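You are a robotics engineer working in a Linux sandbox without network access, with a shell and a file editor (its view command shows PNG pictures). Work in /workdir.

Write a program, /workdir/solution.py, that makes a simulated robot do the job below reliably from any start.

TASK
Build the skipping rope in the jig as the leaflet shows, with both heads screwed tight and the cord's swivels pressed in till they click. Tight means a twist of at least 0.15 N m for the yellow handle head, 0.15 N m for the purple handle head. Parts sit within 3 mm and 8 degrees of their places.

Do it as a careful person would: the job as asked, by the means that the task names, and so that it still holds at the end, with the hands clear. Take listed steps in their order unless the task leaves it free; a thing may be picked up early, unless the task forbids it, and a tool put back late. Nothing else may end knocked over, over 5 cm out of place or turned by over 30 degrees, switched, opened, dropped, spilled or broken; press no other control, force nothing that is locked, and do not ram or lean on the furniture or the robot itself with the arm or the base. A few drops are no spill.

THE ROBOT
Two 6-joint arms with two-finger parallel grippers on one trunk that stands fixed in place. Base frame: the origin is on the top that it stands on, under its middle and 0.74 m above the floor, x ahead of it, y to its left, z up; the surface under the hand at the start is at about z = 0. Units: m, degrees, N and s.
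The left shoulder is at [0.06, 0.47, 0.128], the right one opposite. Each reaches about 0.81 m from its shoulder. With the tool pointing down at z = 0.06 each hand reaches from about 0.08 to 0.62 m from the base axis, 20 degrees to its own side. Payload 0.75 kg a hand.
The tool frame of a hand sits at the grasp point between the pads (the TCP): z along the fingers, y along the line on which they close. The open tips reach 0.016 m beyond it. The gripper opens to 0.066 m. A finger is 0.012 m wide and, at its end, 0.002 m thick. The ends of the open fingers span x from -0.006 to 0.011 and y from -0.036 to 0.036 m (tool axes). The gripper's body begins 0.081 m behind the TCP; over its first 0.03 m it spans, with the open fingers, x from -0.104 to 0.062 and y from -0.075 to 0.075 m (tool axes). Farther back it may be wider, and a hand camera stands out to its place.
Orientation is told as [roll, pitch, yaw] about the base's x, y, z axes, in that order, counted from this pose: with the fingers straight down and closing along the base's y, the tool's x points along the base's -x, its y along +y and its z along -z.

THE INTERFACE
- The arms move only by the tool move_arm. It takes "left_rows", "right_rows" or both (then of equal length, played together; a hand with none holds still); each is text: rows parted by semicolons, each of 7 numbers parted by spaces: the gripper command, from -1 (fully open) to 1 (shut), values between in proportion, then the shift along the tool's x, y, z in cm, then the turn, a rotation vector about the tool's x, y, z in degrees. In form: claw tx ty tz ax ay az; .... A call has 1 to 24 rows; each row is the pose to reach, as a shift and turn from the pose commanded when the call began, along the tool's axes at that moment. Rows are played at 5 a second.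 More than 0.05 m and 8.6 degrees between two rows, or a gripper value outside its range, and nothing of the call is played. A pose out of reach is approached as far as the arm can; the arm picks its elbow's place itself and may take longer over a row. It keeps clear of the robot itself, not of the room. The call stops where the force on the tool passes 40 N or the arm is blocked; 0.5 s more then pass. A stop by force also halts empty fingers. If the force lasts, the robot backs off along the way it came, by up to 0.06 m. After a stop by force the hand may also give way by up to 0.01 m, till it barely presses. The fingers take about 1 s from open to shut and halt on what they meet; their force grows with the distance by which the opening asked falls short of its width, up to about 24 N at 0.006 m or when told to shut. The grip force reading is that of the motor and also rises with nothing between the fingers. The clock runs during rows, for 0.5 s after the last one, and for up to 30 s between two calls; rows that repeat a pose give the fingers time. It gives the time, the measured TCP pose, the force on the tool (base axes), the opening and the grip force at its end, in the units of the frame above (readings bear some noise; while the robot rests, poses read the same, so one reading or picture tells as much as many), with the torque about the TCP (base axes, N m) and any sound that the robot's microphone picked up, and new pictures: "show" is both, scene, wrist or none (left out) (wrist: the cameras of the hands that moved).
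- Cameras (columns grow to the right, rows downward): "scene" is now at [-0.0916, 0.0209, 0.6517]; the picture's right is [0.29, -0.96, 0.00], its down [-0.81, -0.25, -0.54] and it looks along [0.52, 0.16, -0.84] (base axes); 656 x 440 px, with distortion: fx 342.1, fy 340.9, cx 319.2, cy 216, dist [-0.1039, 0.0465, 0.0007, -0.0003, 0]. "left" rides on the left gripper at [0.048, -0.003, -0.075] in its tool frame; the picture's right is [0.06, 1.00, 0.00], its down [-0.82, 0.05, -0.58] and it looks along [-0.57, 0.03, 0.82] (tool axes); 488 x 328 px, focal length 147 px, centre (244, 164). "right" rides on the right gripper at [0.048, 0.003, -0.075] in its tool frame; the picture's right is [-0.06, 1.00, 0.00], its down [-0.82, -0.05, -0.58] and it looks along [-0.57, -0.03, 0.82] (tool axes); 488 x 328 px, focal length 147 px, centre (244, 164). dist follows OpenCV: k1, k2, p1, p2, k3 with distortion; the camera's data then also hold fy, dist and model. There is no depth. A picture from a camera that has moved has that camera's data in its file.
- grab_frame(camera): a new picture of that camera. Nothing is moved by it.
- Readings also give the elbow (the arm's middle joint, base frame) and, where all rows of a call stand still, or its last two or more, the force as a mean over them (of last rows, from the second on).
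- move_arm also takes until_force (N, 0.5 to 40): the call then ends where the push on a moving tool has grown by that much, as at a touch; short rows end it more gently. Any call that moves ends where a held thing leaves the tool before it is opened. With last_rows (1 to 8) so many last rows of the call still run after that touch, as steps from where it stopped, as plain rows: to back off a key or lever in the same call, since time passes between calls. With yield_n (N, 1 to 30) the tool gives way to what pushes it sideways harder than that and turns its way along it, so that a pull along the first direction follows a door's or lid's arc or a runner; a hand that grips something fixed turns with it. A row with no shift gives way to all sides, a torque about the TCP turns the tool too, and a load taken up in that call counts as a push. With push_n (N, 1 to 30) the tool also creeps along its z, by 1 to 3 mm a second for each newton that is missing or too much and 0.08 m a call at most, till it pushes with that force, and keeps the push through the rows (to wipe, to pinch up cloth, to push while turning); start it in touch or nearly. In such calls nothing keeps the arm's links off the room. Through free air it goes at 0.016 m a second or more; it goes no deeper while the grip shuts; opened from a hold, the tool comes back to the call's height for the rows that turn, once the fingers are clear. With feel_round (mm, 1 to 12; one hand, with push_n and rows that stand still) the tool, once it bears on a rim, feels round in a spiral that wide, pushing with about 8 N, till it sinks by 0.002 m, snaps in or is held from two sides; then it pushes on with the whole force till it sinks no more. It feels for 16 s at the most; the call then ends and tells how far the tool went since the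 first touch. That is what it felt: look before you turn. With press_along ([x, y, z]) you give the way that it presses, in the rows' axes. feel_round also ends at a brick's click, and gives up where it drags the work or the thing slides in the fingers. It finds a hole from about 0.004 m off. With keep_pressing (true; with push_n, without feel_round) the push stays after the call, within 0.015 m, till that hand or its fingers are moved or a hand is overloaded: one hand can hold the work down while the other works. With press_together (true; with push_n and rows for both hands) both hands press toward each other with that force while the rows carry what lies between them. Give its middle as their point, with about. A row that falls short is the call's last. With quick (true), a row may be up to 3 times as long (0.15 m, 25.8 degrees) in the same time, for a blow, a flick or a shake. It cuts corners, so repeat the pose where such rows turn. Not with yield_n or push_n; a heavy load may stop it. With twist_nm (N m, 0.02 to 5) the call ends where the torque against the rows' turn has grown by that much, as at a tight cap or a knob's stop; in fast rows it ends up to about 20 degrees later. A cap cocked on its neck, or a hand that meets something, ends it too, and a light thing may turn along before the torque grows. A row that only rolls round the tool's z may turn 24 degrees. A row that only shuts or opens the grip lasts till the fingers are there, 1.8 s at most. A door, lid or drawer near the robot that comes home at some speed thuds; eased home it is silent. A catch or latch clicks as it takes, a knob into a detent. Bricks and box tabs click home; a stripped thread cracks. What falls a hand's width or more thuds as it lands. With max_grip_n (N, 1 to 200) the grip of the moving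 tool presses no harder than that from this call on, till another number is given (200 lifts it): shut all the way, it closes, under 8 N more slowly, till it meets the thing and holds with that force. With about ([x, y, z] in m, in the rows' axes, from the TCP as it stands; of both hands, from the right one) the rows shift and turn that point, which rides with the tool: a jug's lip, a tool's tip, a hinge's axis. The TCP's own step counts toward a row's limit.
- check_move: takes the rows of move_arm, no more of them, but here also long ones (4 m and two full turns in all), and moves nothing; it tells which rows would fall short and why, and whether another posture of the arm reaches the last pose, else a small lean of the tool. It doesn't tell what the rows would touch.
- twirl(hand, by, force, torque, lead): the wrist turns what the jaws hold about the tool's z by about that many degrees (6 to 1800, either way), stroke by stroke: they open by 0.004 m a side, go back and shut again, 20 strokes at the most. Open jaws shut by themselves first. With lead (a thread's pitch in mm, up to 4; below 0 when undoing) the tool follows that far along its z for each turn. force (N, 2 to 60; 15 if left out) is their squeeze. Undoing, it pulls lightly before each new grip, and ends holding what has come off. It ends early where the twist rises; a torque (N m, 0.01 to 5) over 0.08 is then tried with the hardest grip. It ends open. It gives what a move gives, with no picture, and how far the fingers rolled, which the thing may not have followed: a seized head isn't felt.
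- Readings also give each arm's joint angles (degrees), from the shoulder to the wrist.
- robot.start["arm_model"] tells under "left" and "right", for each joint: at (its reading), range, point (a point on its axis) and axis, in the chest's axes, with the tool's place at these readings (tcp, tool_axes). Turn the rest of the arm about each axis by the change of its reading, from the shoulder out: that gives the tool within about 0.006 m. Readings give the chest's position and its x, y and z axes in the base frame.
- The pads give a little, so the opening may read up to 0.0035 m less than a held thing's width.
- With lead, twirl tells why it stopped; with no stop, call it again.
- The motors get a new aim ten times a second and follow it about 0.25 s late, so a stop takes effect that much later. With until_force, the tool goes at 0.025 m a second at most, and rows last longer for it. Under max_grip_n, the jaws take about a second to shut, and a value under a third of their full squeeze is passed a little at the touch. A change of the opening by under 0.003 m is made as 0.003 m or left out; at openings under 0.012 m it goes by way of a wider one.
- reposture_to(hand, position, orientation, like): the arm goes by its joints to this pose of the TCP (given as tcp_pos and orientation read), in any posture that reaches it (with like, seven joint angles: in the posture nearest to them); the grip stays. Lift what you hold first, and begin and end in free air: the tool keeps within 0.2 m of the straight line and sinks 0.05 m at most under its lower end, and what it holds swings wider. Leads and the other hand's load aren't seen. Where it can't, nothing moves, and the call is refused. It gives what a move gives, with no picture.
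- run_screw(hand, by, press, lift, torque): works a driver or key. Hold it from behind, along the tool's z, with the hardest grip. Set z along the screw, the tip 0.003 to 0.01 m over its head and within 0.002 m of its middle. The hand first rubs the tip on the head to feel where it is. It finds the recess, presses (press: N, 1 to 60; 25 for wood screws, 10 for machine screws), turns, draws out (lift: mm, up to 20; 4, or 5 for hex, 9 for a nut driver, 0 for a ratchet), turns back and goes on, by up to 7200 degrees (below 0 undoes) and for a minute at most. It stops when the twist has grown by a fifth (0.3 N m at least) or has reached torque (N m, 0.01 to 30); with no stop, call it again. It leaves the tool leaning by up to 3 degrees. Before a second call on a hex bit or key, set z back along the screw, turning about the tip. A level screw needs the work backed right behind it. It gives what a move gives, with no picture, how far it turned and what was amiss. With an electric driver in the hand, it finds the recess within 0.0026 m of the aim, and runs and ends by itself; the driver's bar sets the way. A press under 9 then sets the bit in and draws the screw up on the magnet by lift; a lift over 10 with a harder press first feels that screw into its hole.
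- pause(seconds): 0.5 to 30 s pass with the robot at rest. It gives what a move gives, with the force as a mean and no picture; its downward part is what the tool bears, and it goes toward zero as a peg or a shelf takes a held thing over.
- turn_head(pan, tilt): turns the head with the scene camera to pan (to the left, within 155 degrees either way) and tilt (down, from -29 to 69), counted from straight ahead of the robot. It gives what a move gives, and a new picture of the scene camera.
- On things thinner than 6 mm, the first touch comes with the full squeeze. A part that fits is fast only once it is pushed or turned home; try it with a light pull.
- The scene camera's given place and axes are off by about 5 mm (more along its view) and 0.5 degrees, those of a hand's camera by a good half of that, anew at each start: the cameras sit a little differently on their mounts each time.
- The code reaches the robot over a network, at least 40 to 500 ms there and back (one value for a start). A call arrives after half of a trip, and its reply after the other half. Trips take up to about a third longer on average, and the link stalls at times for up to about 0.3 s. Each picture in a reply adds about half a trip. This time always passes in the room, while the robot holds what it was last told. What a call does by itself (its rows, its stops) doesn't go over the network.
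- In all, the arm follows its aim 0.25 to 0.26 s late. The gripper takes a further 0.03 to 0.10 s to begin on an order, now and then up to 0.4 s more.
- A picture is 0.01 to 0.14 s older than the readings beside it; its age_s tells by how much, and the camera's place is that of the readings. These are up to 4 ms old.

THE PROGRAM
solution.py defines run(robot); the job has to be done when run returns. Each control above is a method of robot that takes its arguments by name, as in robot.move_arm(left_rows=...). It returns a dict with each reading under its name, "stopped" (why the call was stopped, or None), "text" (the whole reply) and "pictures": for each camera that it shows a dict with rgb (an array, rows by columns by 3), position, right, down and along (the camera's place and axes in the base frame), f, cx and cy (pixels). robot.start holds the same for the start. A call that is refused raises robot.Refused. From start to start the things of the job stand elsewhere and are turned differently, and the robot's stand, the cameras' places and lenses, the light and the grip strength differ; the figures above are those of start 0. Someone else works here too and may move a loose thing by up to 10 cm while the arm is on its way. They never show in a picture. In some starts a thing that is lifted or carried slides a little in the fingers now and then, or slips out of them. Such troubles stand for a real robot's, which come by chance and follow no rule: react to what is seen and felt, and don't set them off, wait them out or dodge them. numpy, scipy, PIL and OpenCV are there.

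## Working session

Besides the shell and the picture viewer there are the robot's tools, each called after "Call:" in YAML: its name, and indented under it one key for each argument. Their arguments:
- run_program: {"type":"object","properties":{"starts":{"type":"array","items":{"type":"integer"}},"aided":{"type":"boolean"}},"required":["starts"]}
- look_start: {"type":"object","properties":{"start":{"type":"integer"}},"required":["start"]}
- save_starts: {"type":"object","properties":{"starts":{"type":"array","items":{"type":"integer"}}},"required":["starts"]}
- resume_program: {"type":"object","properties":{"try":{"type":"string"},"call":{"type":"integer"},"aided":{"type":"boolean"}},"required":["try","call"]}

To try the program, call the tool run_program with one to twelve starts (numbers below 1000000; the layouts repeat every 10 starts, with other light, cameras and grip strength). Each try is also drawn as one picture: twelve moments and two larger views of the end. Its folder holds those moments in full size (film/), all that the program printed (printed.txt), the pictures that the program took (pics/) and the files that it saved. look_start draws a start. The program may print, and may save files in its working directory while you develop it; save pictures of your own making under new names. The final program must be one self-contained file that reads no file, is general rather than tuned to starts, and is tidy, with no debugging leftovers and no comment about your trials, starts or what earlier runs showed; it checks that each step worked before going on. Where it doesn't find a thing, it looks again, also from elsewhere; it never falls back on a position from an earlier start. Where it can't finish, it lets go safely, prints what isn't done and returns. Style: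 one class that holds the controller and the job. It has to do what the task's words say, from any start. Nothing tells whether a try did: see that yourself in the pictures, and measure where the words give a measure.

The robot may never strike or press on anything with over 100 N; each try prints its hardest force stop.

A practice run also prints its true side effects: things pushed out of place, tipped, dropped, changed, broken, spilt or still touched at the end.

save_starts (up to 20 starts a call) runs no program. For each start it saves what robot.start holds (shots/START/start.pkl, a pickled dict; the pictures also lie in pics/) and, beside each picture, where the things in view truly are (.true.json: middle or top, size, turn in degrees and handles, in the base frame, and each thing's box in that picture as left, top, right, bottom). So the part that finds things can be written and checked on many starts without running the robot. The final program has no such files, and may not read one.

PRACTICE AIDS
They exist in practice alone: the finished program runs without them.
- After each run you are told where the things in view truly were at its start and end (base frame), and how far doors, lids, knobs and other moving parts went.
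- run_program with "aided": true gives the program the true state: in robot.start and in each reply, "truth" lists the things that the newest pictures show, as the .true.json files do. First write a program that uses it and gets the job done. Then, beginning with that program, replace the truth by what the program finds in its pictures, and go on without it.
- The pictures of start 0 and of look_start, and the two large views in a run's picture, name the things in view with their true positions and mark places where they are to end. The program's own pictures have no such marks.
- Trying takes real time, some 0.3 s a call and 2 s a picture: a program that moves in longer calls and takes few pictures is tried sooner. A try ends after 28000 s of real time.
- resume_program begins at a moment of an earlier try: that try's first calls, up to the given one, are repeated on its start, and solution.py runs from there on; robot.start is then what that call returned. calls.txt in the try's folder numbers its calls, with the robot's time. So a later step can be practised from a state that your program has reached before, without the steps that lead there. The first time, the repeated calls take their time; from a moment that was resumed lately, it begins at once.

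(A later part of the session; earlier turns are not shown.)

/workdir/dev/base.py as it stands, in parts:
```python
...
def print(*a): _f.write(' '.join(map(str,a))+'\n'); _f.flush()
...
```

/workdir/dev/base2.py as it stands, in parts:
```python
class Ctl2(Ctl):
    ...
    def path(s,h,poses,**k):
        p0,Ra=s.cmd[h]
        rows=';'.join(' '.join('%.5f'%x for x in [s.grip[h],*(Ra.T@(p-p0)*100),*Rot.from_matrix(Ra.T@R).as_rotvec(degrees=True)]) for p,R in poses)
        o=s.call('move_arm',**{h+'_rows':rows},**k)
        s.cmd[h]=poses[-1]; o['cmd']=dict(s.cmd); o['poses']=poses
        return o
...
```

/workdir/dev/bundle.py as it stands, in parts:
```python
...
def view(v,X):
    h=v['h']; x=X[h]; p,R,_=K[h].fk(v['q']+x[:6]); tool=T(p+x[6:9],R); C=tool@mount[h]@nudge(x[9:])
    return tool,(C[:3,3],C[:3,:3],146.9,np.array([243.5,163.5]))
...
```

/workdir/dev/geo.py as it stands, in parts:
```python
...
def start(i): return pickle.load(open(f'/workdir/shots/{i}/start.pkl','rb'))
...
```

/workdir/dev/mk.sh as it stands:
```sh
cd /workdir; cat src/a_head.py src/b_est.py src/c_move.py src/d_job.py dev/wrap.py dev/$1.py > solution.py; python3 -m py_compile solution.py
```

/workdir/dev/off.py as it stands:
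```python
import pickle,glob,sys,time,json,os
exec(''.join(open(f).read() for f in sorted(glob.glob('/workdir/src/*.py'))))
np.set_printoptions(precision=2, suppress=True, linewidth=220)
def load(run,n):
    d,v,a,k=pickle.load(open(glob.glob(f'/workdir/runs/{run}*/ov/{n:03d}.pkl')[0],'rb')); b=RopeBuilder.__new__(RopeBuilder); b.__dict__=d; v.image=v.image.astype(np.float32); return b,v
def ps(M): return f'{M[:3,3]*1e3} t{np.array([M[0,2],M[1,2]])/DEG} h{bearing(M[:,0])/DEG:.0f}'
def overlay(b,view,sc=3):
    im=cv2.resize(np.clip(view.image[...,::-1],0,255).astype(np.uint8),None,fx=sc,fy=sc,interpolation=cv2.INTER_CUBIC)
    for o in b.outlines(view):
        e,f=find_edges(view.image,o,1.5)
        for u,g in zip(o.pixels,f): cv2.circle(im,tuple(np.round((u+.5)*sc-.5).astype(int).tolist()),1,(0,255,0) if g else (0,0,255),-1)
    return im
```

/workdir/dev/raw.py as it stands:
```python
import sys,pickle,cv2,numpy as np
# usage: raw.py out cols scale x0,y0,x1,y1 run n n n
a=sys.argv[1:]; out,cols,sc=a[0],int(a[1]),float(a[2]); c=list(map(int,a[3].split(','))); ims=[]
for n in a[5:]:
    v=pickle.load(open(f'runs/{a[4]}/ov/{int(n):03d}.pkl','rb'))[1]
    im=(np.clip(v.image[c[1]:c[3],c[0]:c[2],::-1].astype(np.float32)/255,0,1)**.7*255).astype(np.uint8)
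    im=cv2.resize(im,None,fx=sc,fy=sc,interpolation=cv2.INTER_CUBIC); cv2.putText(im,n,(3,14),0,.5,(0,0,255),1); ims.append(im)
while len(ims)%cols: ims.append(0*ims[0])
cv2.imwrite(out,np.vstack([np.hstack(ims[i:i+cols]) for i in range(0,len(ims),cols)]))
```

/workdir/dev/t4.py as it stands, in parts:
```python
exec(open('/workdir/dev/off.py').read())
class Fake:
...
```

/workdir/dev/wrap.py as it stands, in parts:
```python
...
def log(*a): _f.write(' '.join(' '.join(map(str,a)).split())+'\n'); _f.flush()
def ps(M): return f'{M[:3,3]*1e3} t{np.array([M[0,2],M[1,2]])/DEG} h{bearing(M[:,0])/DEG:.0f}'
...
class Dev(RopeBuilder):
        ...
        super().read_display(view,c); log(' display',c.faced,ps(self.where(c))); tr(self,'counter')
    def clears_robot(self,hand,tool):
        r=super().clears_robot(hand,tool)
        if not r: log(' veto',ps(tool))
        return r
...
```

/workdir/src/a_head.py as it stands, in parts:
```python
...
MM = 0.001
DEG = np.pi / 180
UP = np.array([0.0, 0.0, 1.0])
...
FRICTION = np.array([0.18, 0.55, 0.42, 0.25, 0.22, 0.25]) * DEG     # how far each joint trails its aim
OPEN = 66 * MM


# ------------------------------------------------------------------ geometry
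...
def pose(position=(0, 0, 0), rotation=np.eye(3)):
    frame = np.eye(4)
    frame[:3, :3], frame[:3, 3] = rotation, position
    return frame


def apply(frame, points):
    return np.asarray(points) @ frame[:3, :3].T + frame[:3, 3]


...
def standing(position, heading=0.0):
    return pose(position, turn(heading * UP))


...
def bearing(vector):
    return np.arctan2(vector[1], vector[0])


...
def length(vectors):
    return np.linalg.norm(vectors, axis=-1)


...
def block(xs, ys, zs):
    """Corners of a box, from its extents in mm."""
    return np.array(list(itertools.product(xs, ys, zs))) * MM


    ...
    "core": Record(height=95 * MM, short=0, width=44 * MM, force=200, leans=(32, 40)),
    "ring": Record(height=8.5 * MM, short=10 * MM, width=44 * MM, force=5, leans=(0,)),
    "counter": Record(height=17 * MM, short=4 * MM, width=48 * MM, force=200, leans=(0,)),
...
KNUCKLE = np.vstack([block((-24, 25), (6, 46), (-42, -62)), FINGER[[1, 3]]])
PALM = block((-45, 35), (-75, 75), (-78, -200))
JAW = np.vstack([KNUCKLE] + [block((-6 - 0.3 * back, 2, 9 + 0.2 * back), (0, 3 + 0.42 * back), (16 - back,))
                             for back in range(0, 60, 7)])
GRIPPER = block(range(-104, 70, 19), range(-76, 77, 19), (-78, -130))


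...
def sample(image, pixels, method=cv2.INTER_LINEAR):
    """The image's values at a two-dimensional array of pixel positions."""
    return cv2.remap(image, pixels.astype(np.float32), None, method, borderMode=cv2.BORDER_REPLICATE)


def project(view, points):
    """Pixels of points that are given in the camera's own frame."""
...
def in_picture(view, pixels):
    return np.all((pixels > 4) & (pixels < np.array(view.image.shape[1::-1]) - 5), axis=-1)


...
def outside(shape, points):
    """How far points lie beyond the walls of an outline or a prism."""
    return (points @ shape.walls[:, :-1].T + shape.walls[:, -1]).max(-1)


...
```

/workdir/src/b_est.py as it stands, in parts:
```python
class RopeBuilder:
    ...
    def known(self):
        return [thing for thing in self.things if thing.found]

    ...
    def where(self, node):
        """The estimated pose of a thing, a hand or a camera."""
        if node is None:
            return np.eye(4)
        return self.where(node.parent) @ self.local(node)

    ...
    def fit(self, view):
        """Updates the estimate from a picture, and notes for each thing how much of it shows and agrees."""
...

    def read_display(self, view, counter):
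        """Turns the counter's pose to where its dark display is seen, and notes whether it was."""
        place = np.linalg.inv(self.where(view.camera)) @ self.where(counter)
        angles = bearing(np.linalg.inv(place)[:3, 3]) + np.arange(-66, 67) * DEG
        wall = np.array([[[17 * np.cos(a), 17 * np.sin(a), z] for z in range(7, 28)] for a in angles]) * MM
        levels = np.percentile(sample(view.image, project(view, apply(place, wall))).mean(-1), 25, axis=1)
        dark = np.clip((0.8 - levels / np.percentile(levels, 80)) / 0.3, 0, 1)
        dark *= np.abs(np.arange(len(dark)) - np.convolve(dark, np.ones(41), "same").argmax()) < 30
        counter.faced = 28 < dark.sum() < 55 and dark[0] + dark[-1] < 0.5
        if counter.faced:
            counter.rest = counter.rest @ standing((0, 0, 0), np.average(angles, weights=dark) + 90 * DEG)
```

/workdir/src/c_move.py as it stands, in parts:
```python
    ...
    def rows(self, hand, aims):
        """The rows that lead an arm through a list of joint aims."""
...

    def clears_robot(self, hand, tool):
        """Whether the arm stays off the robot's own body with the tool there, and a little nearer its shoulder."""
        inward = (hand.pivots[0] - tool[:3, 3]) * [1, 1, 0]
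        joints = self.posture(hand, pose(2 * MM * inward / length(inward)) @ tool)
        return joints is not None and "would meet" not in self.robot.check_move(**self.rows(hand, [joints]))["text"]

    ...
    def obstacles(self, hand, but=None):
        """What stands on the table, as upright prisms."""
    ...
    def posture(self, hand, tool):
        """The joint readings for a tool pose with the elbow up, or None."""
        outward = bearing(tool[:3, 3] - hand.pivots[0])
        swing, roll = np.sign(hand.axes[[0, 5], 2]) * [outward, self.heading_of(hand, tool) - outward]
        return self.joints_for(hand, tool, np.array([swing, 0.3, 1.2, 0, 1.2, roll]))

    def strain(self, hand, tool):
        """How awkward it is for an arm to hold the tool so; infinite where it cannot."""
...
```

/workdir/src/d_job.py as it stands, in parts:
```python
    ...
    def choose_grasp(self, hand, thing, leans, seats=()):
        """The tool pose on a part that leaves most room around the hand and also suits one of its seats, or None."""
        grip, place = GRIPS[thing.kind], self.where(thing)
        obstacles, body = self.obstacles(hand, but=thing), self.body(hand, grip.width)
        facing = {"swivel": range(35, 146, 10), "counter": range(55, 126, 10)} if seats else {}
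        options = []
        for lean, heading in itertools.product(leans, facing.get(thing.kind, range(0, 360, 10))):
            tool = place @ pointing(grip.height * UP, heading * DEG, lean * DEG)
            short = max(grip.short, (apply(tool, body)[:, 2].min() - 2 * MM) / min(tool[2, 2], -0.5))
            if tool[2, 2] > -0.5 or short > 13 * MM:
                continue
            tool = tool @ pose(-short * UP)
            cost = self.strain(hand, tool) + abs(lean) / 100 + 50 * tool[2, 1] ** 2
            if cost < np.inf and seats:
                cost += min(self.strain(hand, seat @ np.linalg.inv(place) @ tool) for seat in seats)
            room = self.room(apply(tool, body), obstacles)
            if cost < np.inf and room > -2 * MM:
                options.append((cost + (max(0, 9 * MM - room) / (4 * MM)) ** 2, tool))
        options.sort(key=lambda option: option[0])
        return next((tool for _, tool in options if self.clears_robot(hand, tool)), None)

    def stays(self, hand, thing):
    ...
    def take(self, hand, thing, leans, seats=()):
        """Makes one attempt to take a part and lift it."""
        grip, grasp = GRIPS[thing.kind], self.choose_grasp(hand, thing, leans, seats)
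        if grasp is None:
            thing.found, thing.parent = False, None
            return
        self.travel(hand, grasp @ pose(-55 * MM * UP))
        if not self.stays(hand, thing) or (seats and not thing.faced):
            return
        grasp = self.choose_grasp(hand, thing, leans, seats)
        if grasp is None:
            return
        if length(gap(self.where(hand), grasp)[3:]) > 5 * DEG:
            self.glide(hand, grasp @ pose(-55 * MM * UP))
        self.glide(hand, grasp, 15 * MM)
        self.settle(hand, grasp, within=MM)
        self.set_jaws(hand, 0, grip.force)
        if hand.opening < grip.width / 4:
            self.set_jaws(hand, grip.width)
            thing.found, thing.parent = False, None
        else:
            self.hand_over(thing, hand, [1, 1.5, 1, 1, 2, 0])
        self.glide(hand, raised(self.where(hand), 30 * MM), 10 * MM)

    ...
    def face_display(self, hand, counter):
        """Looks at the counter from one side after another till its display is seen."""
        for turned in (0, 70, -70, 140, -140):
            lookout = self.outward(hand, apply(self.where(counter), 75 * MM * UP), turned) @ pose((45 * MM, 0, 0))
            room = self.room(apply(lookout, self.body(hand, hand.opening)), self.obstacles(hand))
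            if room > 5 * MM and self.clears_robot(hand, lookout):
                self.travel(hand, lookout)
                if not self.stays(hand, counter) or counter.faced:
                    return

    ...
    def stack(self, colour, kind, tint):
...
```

```bash
cd /workdir && ls runs/016_start20/ov | grep pkl | tail -8 | tr '\n' ' '; cat > dev/t5.py <<'EOF'
exec(open('/workdir/dev/off.py').read())
ns=sorted(int(os.path.basename(f)[:3]) for f in glob.glob('runs/016_start20/ov/*.pkl'))[-8:]
def rect(n,plane,off=0):
    b,v=load('016',n); T=np.linalg.inv(b.where(v.camera))@b.where(b.left)
    a=np.arange(-140,140,.5); z=np.arange(-260,30,.5); A,Z=np.meshgrid(a,z)
    P=np.stack([A,0*A+off,Z] if plane=='x' else [0*A+off,A,Z],-1)*MM
    im=sample(v.image,project(v,apply(T,P)),cv2.INTER_CUBIC)
    im=np.ascontiguousarray((np.clip(im[...,::-1]/255,0,1)**.55*255).astype(np.uint8))
    for k in range(-120,140,20):
        for zz in range(-240,30,20): cv2.circle(im,((k+140)*2,(zz+260)*2),1,(0,0,255),-1)
        cv2.putText(im,str(k),((k+140)*2-12,12),0,.35,(0,0,255))
    for zz in range(-240,30,20): cv2.putText(im,str(zz),(0,(zz+260)*2+4),0,.35,(0,0,255))
    print(n,np.linalg.inv(T)[:3,3]*1e3)
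    return im
cv2.imwrite('v/a.png',np.hstack([rect(ns[0],'y'),rect(ns[2],'x'),rect(ns[4],'y')]))
EOF
python3 dev/t5.py; python3 dev/raw.py v/b.png 4 2 230,40,430,260 016_start20 32 35 38 41
```

```text
031.pkl 032.pkl 034.pkl 035.pkl 037.pkl 038.pkl 040.pkl 041.pkl 31 [266.64 -10.32 -82.16]
34 [  -9.38 -266.92  -83.14]
37 [-266.57    6.93  -80.68]
```

View /workdir/v/a.png

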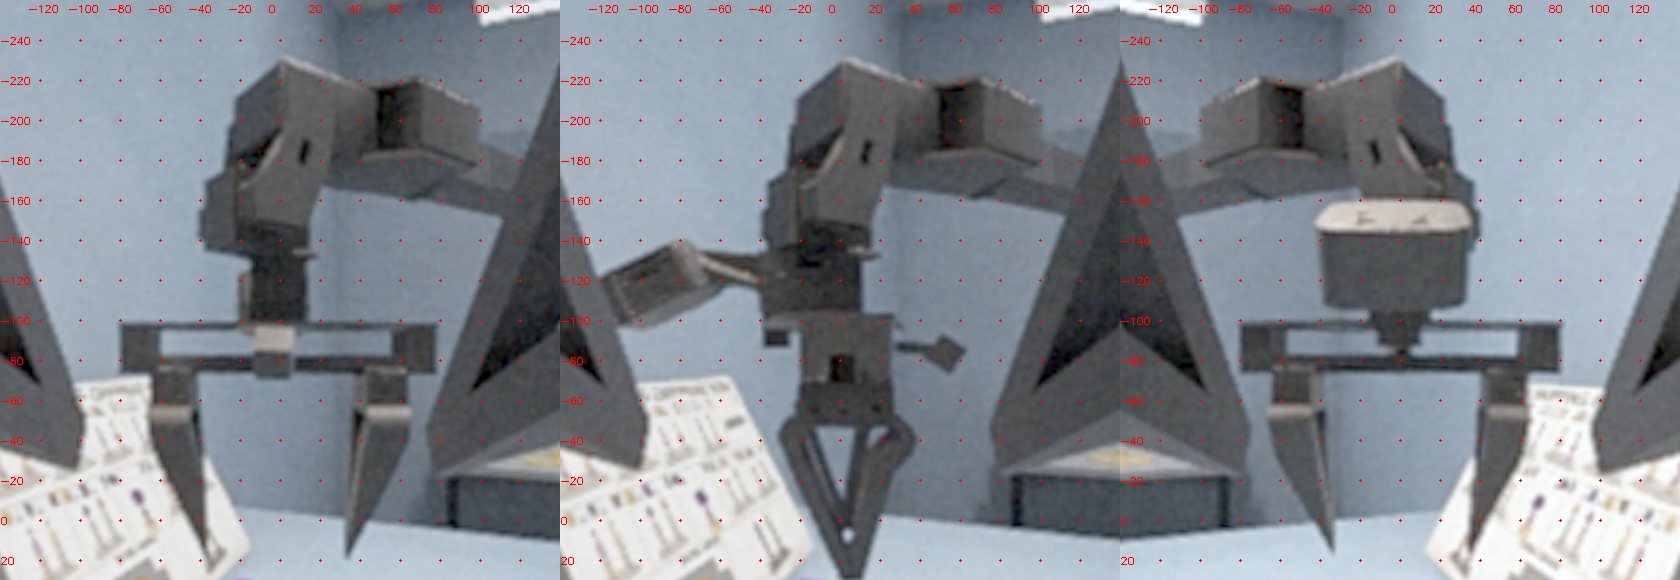

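View /workdir/v/b.png

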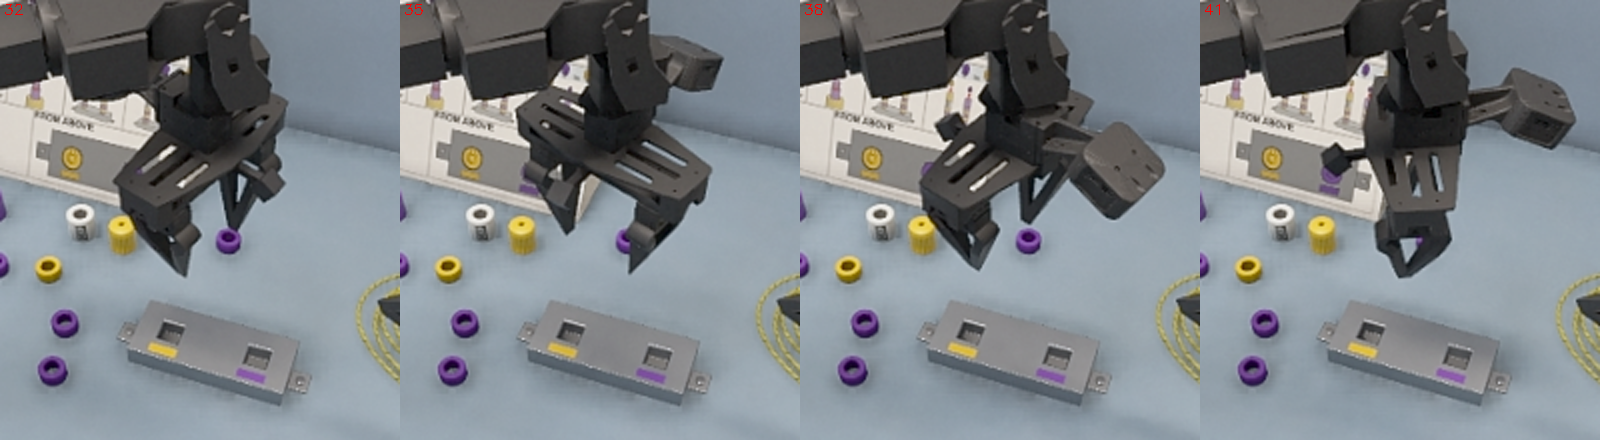

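```bash
cd /workdir && for s in 21 22 25 26; do d=runs/015_start$s; stat -c '%y' $d/solution.py $d/ov/$(ls $d/ov | head -1) $d/out.txt $d/film.png | cut -c12-19 | tr '\n' ' '; grep -c grab_frame $d/calls.txt; done; stat -c '%y' runs/014_start20/film.png; du -sh runs; df -h /workdir | tail -1; grep -E "settle|dip|hovering" runs/015_start25/out.txt | cut -c1-90 | sed -n 1,60p
```

```text
10:25:50 10:26:16 10:31:02 00:00:00 37
10:25:51 10:26:20 10:45:18 00:00:00 117
10:25:50 10:26:16 10:39:51 00:00:00 100
10:25:50 10:26:18 10:32:10 00:00:00 35
1970-01-01 00:00:00.000000000 +0000
1.2G	runs
/dev/vda        252G  2.7G   79G   4% /
settle 0 calls err [ 0.2 0.4 -0.7] [ 0.6 -0.3 -0.1]
settle 2 calls err [ 0.4 -0.1 0.9] [-0.2 0.1 0.5]
settle 8 calls err [ 0.1 0.1 -0.1] [ 0.2 -0. -0.1]
settle 4 calls err [-0.3 0.1 -0.1] [-0. 0.4 0.1]
settle 9 calls err [0.3 0.4 0. ] [ 0.1 -0.2 0.3]
settle 5 calls err [-0.2 -0.2 0.1] [ 0.1 -0. -0.2]
hovering purple core [-0.2 -0.2 0.1] at [336.4 96.3 28.4]
dip 10.6 sunk 11.3 in 14 [ 1.4 -0.9 1.1]
settle 3 calls err [-0.6 -0.7 -0.8] [0. 0. 0.]
settle 3 calls err [ 0.3 -0.5 -1.2] [-0.3 0.1 -0.1]
settle 6 calls err [0.3 0.1 0.5] [ 0. -0.2 0.1]
settle 10 calls err [-0.4 0.3 0.4] [ 0.2 -0.2 0.6]
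settle 10 calls err [ 0.3 0.1 -0.1] [ 0.1 -0.2 -0.1]
settle 9 calls err [-0. -0.3 -0.1] [-0.1 -0.2 0.3]
hovering yellow core [-0. -0.3 -0.1] at [336.6 192. 28.2]
dip 10.4 sunk 11.4 in 12 [ 0.1 -0.3 1.6]
settle 0 calls err [ 0.2 -0.2 1.1] [0.1 0.1 0.2]
settle 1 calls err [ 0.1 -0.2 -0.3] [-0.1 0. 0.1]
hovering purple ring [-0.5 -0. 0. ] at [336.7 191.7 147.3]
dip 7.5 sunk 10.7 in 8 [-1.2 0.5 -0.3]
settle 1 calls err [-0.2 0.6 -0.1] [0.5 0.1 0.2]
settle 2 calls err [ 0.1 -0.6 0.9] [-0.2 -0.2 -0.2]
settle 3 calls err [-0.5 0.4 0.2] [-0.1 -0. -0.1]
settle 3 calls err [ 0.4 -0.1 -1. ] [ 0.2 0. -0.1]
hovering yellow ring [-0.5 -0.2 -1. ] at [335.5 95.3 146.5]
dip 6.5 sunk 7.9 in 8 [-2.2 2.1 -1.8]
settle 1 calls err [-0.6 -0.1 -0.3] [-0.4 0.1 -0.3]
settle 3 calls err [-0.2 -0.3 -0.7] [-0.2 0.1 0.4]
settle 7 calls err [ 0.1 -0.2 -0.2] [0.1 0.2 0.2]
settle 9 calls err [ 0.1 -0.2 -0.3] [-0.2 0.2 0.2]
settle 9 calls err [ 0.4 -0. 0.3] [-0.3 0.2 0.2]
hovering yellow ring [-0.7 -0.5 0.6] at [336.2 191.3 147.6]
dip 8.1 sunk 8.1 in 8 [-0.5 0.7 0.7]
settle 0 calls err [ 0.5 -0.5 0.2] [ 0. -0.2 -0. ]
settle 6 calls err [-0.3 0.2 0.8] [-0.1 -0.3 -0.1]
settle 2 calls err [ 0.3 -0.3 -0.1] [ 0.1 -0. -0.1]
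settle 7 calls err [-0.4 0.2 0.1] [ 0.1 0.1 -0.2]
settle 2 calls err [ 0.1 0.5 -0.7] [ 0.2 0.2 -0.2]
settle 4 calls err [ 0.2 -0.3 -0. ] [-0.1 0.1 -0.3]
hovering purple ring [ 0.2 -0.3 -0. ] at [336.3 95.3 147.4]
dip 7.5 sunk 8.2 in 8 [-0.8 1.5 0.6]
settle 0 calls err [-0.5 -0.6 1. ] [-0.1 0.1 -0. ]
settle 1 calls err [ 0.3 0.3 -0. ] [ 0.4 -0.1 -0. ]
hovering purple ring [-0.5 -0.2 -0.3] at [336.3 192. 146.6]
dip 7.2 sunk 7.7 in 7 [-0.8 2.2 0.2]
settle 1 calls err [-0.6 -0.7 -1.2] [-0.2 0.3 -0.2]
settle 2 calls err [-0.2 0.2 -1. ] [ 0.1 0.4 -0. ]
settle 4 calls err [-0.1 -0.4 -0.7] [-0.1 0.4 0.1]
settle 6 calls err [-0.4 0.3 0.3] [0.1 0. 0.3]
settle 3 calls err [ 0. -0.3 0.5] [0.1 0. 0.4]
settle 1 calls err [ 0.2 -0.4 0.4] [-0.1 -0.3 0.3]
hovering yellow ring [ 0.2 -0.4 0.4] at [336.3 95.4 147.7]
dip 7.9 sunk 11.2 in 10 [ 0.4 0.6 -0.3]
settle 1 calls err [ 0.2 -0.4 0.4] [-0. 0.1 -0.1]
settle 0 calls err [ 0.4 0.3 -0.2] [-0.1 -0.1 0.2]
hovering yellow ring [-0.1 -0.1 -0.2] at [336.6 192.1 146.6]
dip 7.3 sunk 8.0 in 8 [-0.3 0.5 -0.2]
```

```bash
cd /workdir && grep -E "display|look" runs/015_start22/out.txt | tail -32 | grep -B1 display | grep -v '^--' | paste - - | cut -c1-110 | head -12; python3 dev/raw.py v/b.png 4 3 184,60,304,180 015_start22 603 608 611 616; python3 dev/raw.py v/c.png 2 2 124,90,364,250 013_start20 471 478
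```

```text
look 564 left	display True [427.7 364.1 0. ] t[0. 0.] h-92
look 568 left	display False [427.3 363.7 0. ] t[0. 0.] h-92
look 582 left	display False [352. 364.3 0. ] t[0. 0.] h-20
look 585 left	display True [351.2 364.5 0. ] t[0. 0.] h-19
look 590 left	display False [351.1 364.5 0. ] t[0. 0.] h-19
look 595 left	display False [351.9 364.3 0. ] t[0. 0.] h-19
look 598 left	display True [351.1 364.5 0. ] t[0. 0.] h-19
look 603 left	display False [351.1 364.5 0. ] t[0. 0.] h-19
look 608 left	display False [351.6 364.2 0. ] t[0. 0.] h-19
look 611 left	display True [351.2 364.4 0. ] t[0. 0.] h-20
look 616 left	display False [351. 364.4 0. ] t[0. 0.] h-20
```

View /workdir/v/b.png

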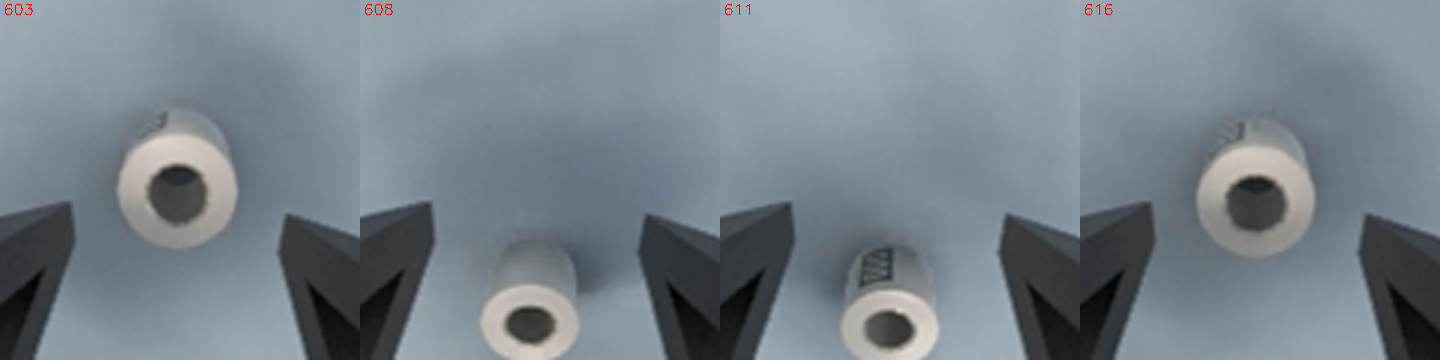

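View /workdir/v/c.png

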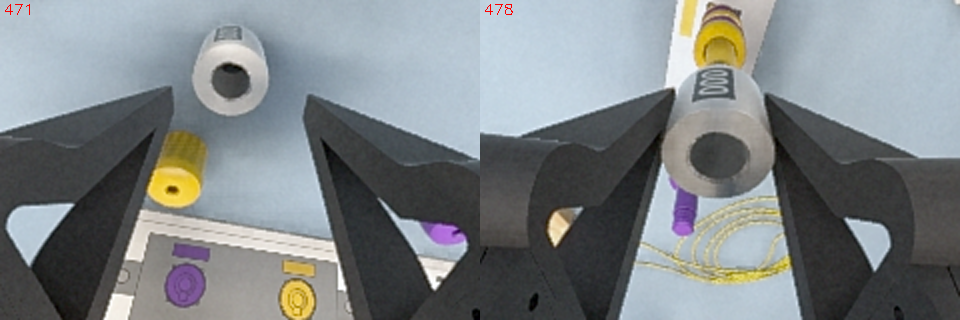

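```bash
cd /workdir && cat > dev/ed.py <<'EOF'
A,B,C,D=['/workdir/src/'+n for n in ('a_head.py','b_est.py','c_move.py','d_job.py')]; W='/workdir/dev/wrap.py'
def sub(f,a,b,cnt=1):
    s=open(f).read(); assert a in s,(f,a); open(f,'w').write(s.replace(a,b,cnt))
def method(f,name,text):
    import re
    s=open(f).read(); i=s.index(f"    def {name}("); m=re.search(r"\n\n    (def |@|# ---)",s[i:])
    j=i+m.start()+1 if m else len(s)
    open(f,'w').write(s[:i]+text.lstrip('\n')+s[j:])
EOF
python3 - <<'EOF'
exec(open('/workdir/dev/ed.py').read())
method(B,'read_display','''
    def read_display(self, view, counter):
        """Turns the counter's pose to where its dark display is seen, if both its edges show."""
        place = np.linalg.inv(self.where(view.camera)) @ self.where(counter)
        angles = bearing(np.linalg.inv(place)[:3, 3]) + np.arange(-62, 63) * DEG
        wall = np.array([[[17 * np.cos(a), 17 * np.sin(a), z] for z in range(8, 27)] for a in angles]) * MM
        levels = np.percentile(sample(view.image, project(view, apply(place, wall))).mean(-1), 30, axis=1)
        rises = np.convolve(np.log(levels + 5), np.sign(np.arange(7, -8, -1)) / 7, "valid")
        scores = np.maximum(-rises[:-40], 0) * np.maximum(rises[40:], 0)
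        self.dbg = scores.max() ** .5, rises.argmax() - rises.argmin()
        if scores.max() > 0.15 ** 2:
            counter.faced = True
            counter.rest = counter.rest @ standing((0, 0, 0), angles[27 + scores.argmax()] + 90 * DEG)
''')
sub(A,'''JAW = np.vstack([KNUCKLE] + [block((-6 - 0.3 * back, 2, 9 + 0.2 * back), (0, 3 + 0.42 * back), (16 - back,))
                             for back in range(0, 60, 7)])
GRIPPER = block(range(-104, 70, 19), range(-76, 77, 19), (-78, -130))
''','''JAW = np.vstack([block(np.linspace(-6 - 0.32 * back, 9 + 0.36 * back, 3 + back // 14),
                       np.linspace(0, 3 + 0.5 * back, 2 + back // 20), (16 - back,)) for back in range(0, 60, 7)])
GRIPPER = np.vstack([block(range(-32, 33, 8), range(-80, 81, 8), (-73, -100)),      # rail
                     block(range(34, 67, 8), range(-12, 13, 8), (-71, -92)),        # camera
                     block(range(-116, -35, 8), range(-28, 29, 8), (-93, -140)),    # housing
                     block(range(-40, 41, 20), range(-40, 41, 20), (-135, -215))])  # wrist
''')
sub(A,'''force=5, leans=(0,))''','''force=5, leans=(0, -12, 12, -24))''')
method(C,'clears_robot','''
    def clears_robot(self, hand, tool, margin):
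        """Whether the arm stays off the robot's own body with the tool there, or by a margin nearer its shoulder."""
        inward = (hand.pivots[0] - tool[:3, 3]) * [1, 1, 0]
        joints = self.posture(hand, pose(margin * inward / length(inward)) @ tool)
        return joints is not None and "would meet" not in self.robot.check_move(**self.rows(hand, [joints]))["text"]
''')
sub(D,'''            cost = self.strain(hand, tool) + abs(lean) / 100 + 50 * tool[2, 1] ** 2
            if cost < np.inf and seats:
                cost += min(self.strain(hand, seat @ np.linalg.inv(place) @ tool) for seat in seats)
            room = self.room(apply(tool, body), obstacles)
            if cost < np.inf and room > -2 * MM:
                options.append((cost + (max(0, 9 * MM - room) / (4 * MM)) ** 2, tool))
        options.sort(key=lambda option: option[0])
        return next((tool for _, tool in options if self.clears_robot(hand, tool)), None)
''','''            room = min(self.room(apply(tool, body - back * UP), obstacles) for back in (0, STAND_OFF / 2, STAND_OFF))
            cost = self.strain(hand, tool) if room > -MM else np.inf
            if cost < np.inf and seats:
                cost += min(self.strain(hand, seat @ np.linalg.inv(place) @ tool) for seat in seats)
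            if cost < np.inf:
                crowding = (max(0, 9 * MM - room) / (4 * MM)) ** 2
                options.append((cost + crowding + abs(lean) / 60 + 50 * tool[2, 1] ** 2, tool))
        for _, tool in sorted(options, key=lambda option: option[0]):
            if self.clears_robot(hand, tool @ pose(-STAND_OFF * UP), 8 * MM) and self.clears_robot(hand, tool, 3 * MM):
                return tool
        return None
''')
sub(D,"self.clears_robot(hand, lookout)","self.clears_robot(hand, lookout, 8 * MM)")
sub(D,"pose(-55 * MM * UP)","pose(-STAND_OFF * UP)",9)
sub(D,'''        obstacles, body = self.obstacles(hand, but=thing), self.body(hand, grip.width)
        facing''','''        obstacles = [obstacle for obstacle in self.obstacles(hand, but=thing)
                     if outside(obstacle, apply(place, grip.height * UP)) < 0.12 + obstacle.top]
        body = self.body(hand, grip.width)
        facing''')
sub(A,"OPEN = 66 * MM\n","OPEN = 66 * MM\nSTAND_OFF = 55 * MM     # from where a hand takes its last look at a part\n")
sub(W,"def clears_robot(self,hand,tool):\n        r=super().clears_robot(hand,tool)\n        if not r: log(' veto',ps(tool))","def clears_robot(self,hand,tool,m):\n        r=super().clears_robot(hand,tool,m)\n        if not r: log(' veto',m,ps(tool))")
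EOF
cat > dev/t6.py <<'EOF'
exec(open('/workdir/dev/off.py').read())
for run in ('013_start20','015_start22','015_start21','015_start25','015_start26'):
    o=[]
    for f in sorted(glob.glob(f'runs/{run}/ov/*.pkl')):
        n=int(f[-7:-4]); b,v=load(run,n)
        c=[t for t in b.known() if t.kind=='counter']
        if not c or v.camera.name!='left': continue
        c=c[0]; P=np.linalg.inv(b.where(v.camera))@b.where(c)
        if length(P[:3,3])>.185 or not in_picture(v,project(v,P[:3,3])): continue
        b.fit(v)
        if c.shown<.6: continue
        c.faced=False; b.read_display(v,c); o.append(f"{n}:{bearing(b.where(c)[:,0])/DEG:.0f}{'*' if c.faced else ''}({b.dbg[0]:.2f},{b.dbg[1]})")
    print(run,*o)
EOF
time python3 dev/t6.py
```

```text
013_start20 462:-69*(0.38,8) 464:0(0.00,-44) 471:-72*(0.38,43) 478:-160*(0.72,42) 481:-161*(0.73,42) 485:-160*(0.75,42) 489:-160*(0.72,42) 492:-160*(0.73,42) 508:-160*(0.84,42) 521:-90(0.05,88) 529:-90(0.05,102) 538:-90(0.05,103) 551:-90(0.06,100)
015_start22 402:0(0.02,8) 438:-93*(0.48,43) 564:-91*(0.53,42) 568:-92(0.03,-110) 582:-20(0.04,93) 585:-19*(0.47,43) 590:-19(0.08,9) 595:-19(0.03,94) 598:-19*(0.53,42) 603:-19(0.09,9) 608:-19(0.04,102) 611:-20*(0.49,43) 616:-20(0.07,8)
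015_start21
015_start25
015_start26
real	0m4.630s
user	0m8.623s
sys	0m0.152s
```

Call:
run_program:
  starts: [23]
  aided: true

```text
start 23: the program crashed; ended at 745 s after 470 calls; force stops 0; side effects: nr head purple is still touched; picture: runs/017_start23/film.png
truly, at the start (base frame, m): yellow handle core middle [0.289, -0.131, 0.072], turned -94.0 degrees; purple handle core middle [0.294, -0.071, 0.072], turned -94.0 degrees; purple foam ring middle [0.283, 0.486, 0.009], turned -87.0 degrees; yellow foam ring middle [0.361, 0.574, 0.009], turned -87.0 degrees; purple foam ring middle [0.234, 0.233, 0.009], turned -109.0 degrees; yellow foam ring middle [0.276, 0.305, 0.009], turned -66.0 degrees; yellow foam ring middle [0.356, 0.361, 0.009], turned -98.0 degrees; purple foam ring middle [0.238, 0.376, 0.009], turned -76.0 degrees; yellow foam ring middle [0.19, 0.574, 0.009], turned -84.0 degrees; purple foam ring middle [0.339, 0.294, 0.009], turned -101.0 degrees; yellow foam ring middle [0.384, 0.466, 0.009], turned -56.0 degrees; purple foam ring middle [0.326, 0.428, 0.009], turned -57.0 degrees; skip counter middle [0.446, 0.398, 0.017], turned -61.0 degrees; yellow handle head middle [0.455, 0.221, 0.019], turned -115.0 degrees; yellow swivel middle [0.285, -0.191, 0.026], turned -94.0 degrees; purple handle head middle [0.451, 0.506, 0.019], turned -64.0 degrees
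truly, at the end (base frame, m): yellow handle core middle [0.269, 0.222, 0.015], turned -61.0 degrees; purple handle core middle [0.337, 0.092, 0.078], turned -87.0 degrees; purple foam ring middle [0.283, 0.486, 0.009], turned -87.0 degrees; yellow foam ring middle [0.361, 0.574, 0.009], turned -87.0 degrees; purple foam ring middle [0.234, 0.235, 0.009], turned -109.0 degrees; yellow foam ring middle [0.276, 0.305, 0.009], turned -66.0 degrees; yellow foam ring middle [0.356, 0.361, 0.009], turned -98.0 degrees; purple foam ring middle [0.238, 0.376, 0.009], turned -76.0 degrees; yellow foam ring middle [0.19, 0.574, 0.009], turned -84.0 degrees; purple foam ring middle [0.339, 0.294, 0.009], turned -101.0 degrees; yellow foam ring middle [0.384, 0.466, 0.009], turned -56.0 degrees; purple foam ring middle [0.326, 0.428, 0.009], turned -57.0 degrees; skip counter middle [0.446, 0.398, 0.017], turned -61.0 degrees; yellow handle head middle [0.195, 0.18, 0.015], turned -60.0 degrees; yellow swivel middle [0.285, -0.19, 0.026], turned -94.0 degrees; purple handle head middle [0.337, 0.092, 0.154], turned -102.0 degrees
Traceback (most recent call last):
  File "solution.py", line 1277, in run
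    r=b.roll(h,-160*DEG,14*DEG,twist_nm=0.12); st(b,h,'stroke')
  File "solution.py", line 925, in roll
    return self.play(hand, np.linspace(hand.aim, last, count + 1)[1:], **options)
           ~~~~~~~~~^^^^^^^^^^^^^^^^^^^^^^^^^^^^^^^^^^^^^^^^^^^^^^^^^^^^^^^^^^^^^
  File "solution.py", line 771, in play
    raise RuntimeError(f"the {hand.name} hand stopped: {stop}")
RuntimeError: the left hand stopped: stopped in row 11 (left hand): the torque grew by the amount asked; the commanded pose is now the measured one
```

```bash
cd /workdir && cut -c1-100 /tmp/top.txt | head -12; grep -v -E "settle|veto" runs/017_start23/out.txt | grep -v -E "^look [0-9]+ [a-z]+$" | cut -c1-170 | sed -n '/MARK survey/,$p' | grep -v "look.*right" | head -70
```

```text
%Cpu(s): 12.4 us,  0.3 sy,  0.0 ni, 87.3 id,  0.0 wa,  0.0 hi,  0.0 si,  0.0 st 
 3235 agent     20   0  414296 108544  52668 S  25.0   2.7   0:05.66 python3.13
    1 root      10 -10   66200  14084  10076 S   0.2   0.3   0:20.02 process_a+
  441 root      20   0   20448  14732   5548 S   0.2   0.4   0:23.08 python3.13
%Cpu(s):  2.7 us,  0.1 sy,  0.0 ni, 97.2 id,  0.0 wa,  0.0 hi,  0.0 si,  0.0 st 
 3235 agent     20   0  423140 121448  55860 S   5.2   3.0   0:08.93 python3.13
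    1 root      10 -10   66528  14412  10076 S   0.4   0.4   0:20.10 process_a+
  441 root      20   0   20448  14732   5548 S   0.2   0.4   0:23.19 python3.13
%Cpu(s):  0.2 us,  0.2 sy,  0.0 ni, 99.6 id,  0.0 wa,  0.0 hi,  0.0 si,  0.0 st 
  441 root      20   0   20448  14732   5548 S   0.4   0.4   0:23.31 python3.13
 1966 root      20   0       0      0      0 I   0.4   0.0   0:11.15 kdamond.0
    1 root      10 -10   66200  14084  10076 S   0.2   0.3   0:20.17 process_a+
MARK survey 26
look 49 left HELD 0.7 [52.9 -0.1 83. ] t[-31.2 0.1] h-135
look 50 scene pswi:0.2 HELD 0.7 [52.9 -0.1 83. ] t[-31.2 0.1] h-135
look 59 left HELD 0.6 [53. -0. 82.9] t[-31.4 0. ] h-135
look 60 scene pswi:0.3 HELD 0.8 [53. -0. 82.9] t[-31.4 0. ] h-135
hovering purple core [0.5 0.5 0.3] at [340.5 96.2 28.6]
TRUE purple handle core [0.337, 0.093, 0.099] -91.0 1 [0.03, 0.168]
dip 10.8 sunk 12.9 in 12 [-1.3 -0.7 -0.6]
look 99 left HELD 0.8 [50.8 -0.7 81.3] t[-29.9 0.3] h-146
look 100 scene pswi:0.5 HELD 1.0 [50.8 -0.7 81.2] t[-29.9 0.3] h-146
look 109 left HELD 0.7 [51.3 -0.5 80.6] t[-30.2 0.2] h-146
look 110 scene pswi:0.5 HELD 1.0 [51.3 -0.5 80.6] t[-30.2 0.2] h-146
look 112 left HELD 0.8 [51.3 -0.4 80.4] t[-30.4 0.2] h-146
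look 113 scene HELD 1.0 [51.4 -0.4 80.4] t[-30.4 0.2] h-146
look 119 left HELD 0.8 [51.2 -0.3 81. ] t[-30. 0.1] h-146
look 120 scene HELD 1.0 [51.3 -0.3 81. ] t[-30. 0.1] h-146
hovering yellow core [0.2 0.1 0.8] at [340.1 191.7 29.1]
TRUE yellow handle core [0.338, 0.188, 0.099] -1.0 0 [0.03, 0.167]
dip 11.3 sunk 12.7 in 16 [ 1.4 -0.7 1.2]
MARK cores 142
look 166 left HELD 0.8 [-1.1 -0.1 22.5] t[-0.3 -0.1] h160
look 173 left HELD 0.7 [-1. -0.1 21.2] t[ 3.5 -0.2] h160
look 177 left HELD 0.7 [-1.5 -0.1 21.8] t[4.2 0. ] h160
look 181 left HELD 0.7 [-1.8 -0.2 22.4] t[3.9 0.2] h160
look 195 left HELD 0.7 [-1.5 -0.2 21.9] t[4.7 0.4] h160
hovering yellow head [-0.7 -0.3 1.3] at [338.9 191.8 148.8]
TRUE yellow handle core [0.337, 0.188, 0.081] 0.0 0 [0.013, 0.15]
TRUE yellow handle head [0.337, 0.188, 0.167] 18.0 0 [0.148, 0.186]
dip 6.6 sunk 4.9 in 8 [-0.2 2.1 4.6]
look 209 left HELD 0.7 [-1.5 -0.2 21.5] t[4.6 0.5] h160
look 226 left yhea:0.5 HELD 0.5 [-1.4 -0.6 6.7] t[ 4.2 -0.9] h160
look 243 left yhea:0.2 HELD 0.2 [-2.6 -1.1 -5.4] t[ 0.2 -1.6] h160
look 253 left yhea:0.1 yrin:0.0 HELD 0.1 [-0.2 -1.2 -7.1] t[ 0.8 -1.7] h160
look 262 left yhea:0.0 yrin:0.0 HELD 0.0 [ 0.5 -1.2 -7. ] t[ 2.9 -1.7] h160
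hovering yellow head [ 0.1 -0.1 0.3] at [339.6 191.9 147.9]
TRUE yellow handle core [0.337, 0.185, 0.105] 9.0 5 [0.036, 0.175]
TRUE yellow handle head [0.332, 0.191, 0.191] 21.0 5 [0.17, 0.211]
dip 5.6 sunk 6.8 in 7 [-1.2 2.1 0.3]
entered 274 j6 159.3 aim 159.6 [338.7 191.4 134. ] [-1.2 2.1 0.3] [-0.02, -0.02, -0.01] 0.0168
stroke 275 j6 -159.8 aim -160.0 [337.9 190.6 133.7] [-0.7 0.1 -0.6] [0.01, -0.01, 0.0] 0.0168
dip 3.0 sunk 4.2 in 6 [-0.9 1.4 1. ]
> 283 421.1 move_arm left {} [0.3334, 0.1865, 0.1303] F[-2.8, 2.6, 0.8] M[-0.08, 0.0, 0.0] w0.0446 g0.0 ['heard: thud']
look 284 left yhea:0.0
head [ 0. 0. 132.3] t[0. 0.] h0
TRUE yellow handle core [0.269, 0.222, 0.015] yaw -61.0 tilt 90 [-0.001, 0.032]
TRUE yellow handle head [0.195, 0.18, 0.015] yaw -60.0 tilt 90 [-0.005, 0.035]
gripped 291 j6 158.7 aim 158.7 [339.6 190.7 165.6] [ 1.8 -1.4 -0.7] [0.04, 0.09, 0.01] 0.0
stroke 292 j6 -159.7 aim -160.0 [339.6 191.2 166.3] [ 0.5 -0.1 0. ] [-0.02, -0.06, -0.04] 0.0
look 295 left yhea:0.0 prin:0.3
head [ 0. 0. 130.1] t[0. 0.] h0
TRUE yellow handle core [0.269, 0.222, 0.015] yaw -61.0 tilt 90 [-0.001, 0.032]
TRUE yellow handle head [0.195, 0.18, 0.015] yaw -60.0 tilt 90 [-0.005, 0.035]
gripped 304 j6 159.4 aim 159.4 [340.5 191.7 162.8] [-1.9 1.8 -0.8] [-0.04, -0.03, 0.0] 0.0
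stroke 305 j6 -160.1 aim -160.0 [341.3 191. 161.5] [-0.2 1. -0.4] [0.03, 0.0, -0.05] 0.0
look 308 left yhea:0.0
head [ 0. 0. 127.9] t[0. 0.] h0
TRUE yellow handle core [0.269, 0.222, 0.015] yaw -61.0 tilt 90 [-0.001, 0.032]
TRUE yellow handle head [0.195, 0.18, 0.015] yaw -60.0 tilt 90 [-0.005, 0.035]
gripped 314 j6 159.5 aim 159.6 [339.4 192.3 159.4] [ 0.2 -0.3 -1.1] [-0.1, -0.02, -0.02] 0.0
stroke 315 j6 -159.8 aim -160.0 [339.4 192.9 159.6] [ 1. -0.6 0.6] [-0.02, 0.02, 0.02] 0.0
look 318 left yhea:0.0 prin:0.1
head [ 0. 0. 125.7] t[0. 0.] h0
TRUE yellow handle core [0.269, 0.222, 0.015] yaw -61.0 tilt 90 [-0.001, 0.032]
TRUE yellow handle head [0.195, 0.18, 0.015] yaw -60.0 tilt 90 [-0.005, 0.035]
gripped 322 j6 157.9 aim 158.7 [339.7 193.2 156.7] [-0.2 0.2 1.1] [0.03, -0.01, -0.02] 0.0
stroke 323 j6 -160.1 aim -160.0 [339.3 193.6 154.6] [ 0. 0.6 -0.5] [0.02, -0.02, 0.03] 0.0
look 326 left yhea:0.0
head [ 0. 0. 123.5] t[0. 0.] h0
TRUE yellow handle core [0.269, 0.222, 0.015] yaw -61.0 tilt 90 [-0.001, 0.032]
TRUE yellow handle head [0.195, 0.18, 0.015] yaw -60.0 tilt 90 [-0.005, 0.035]
```

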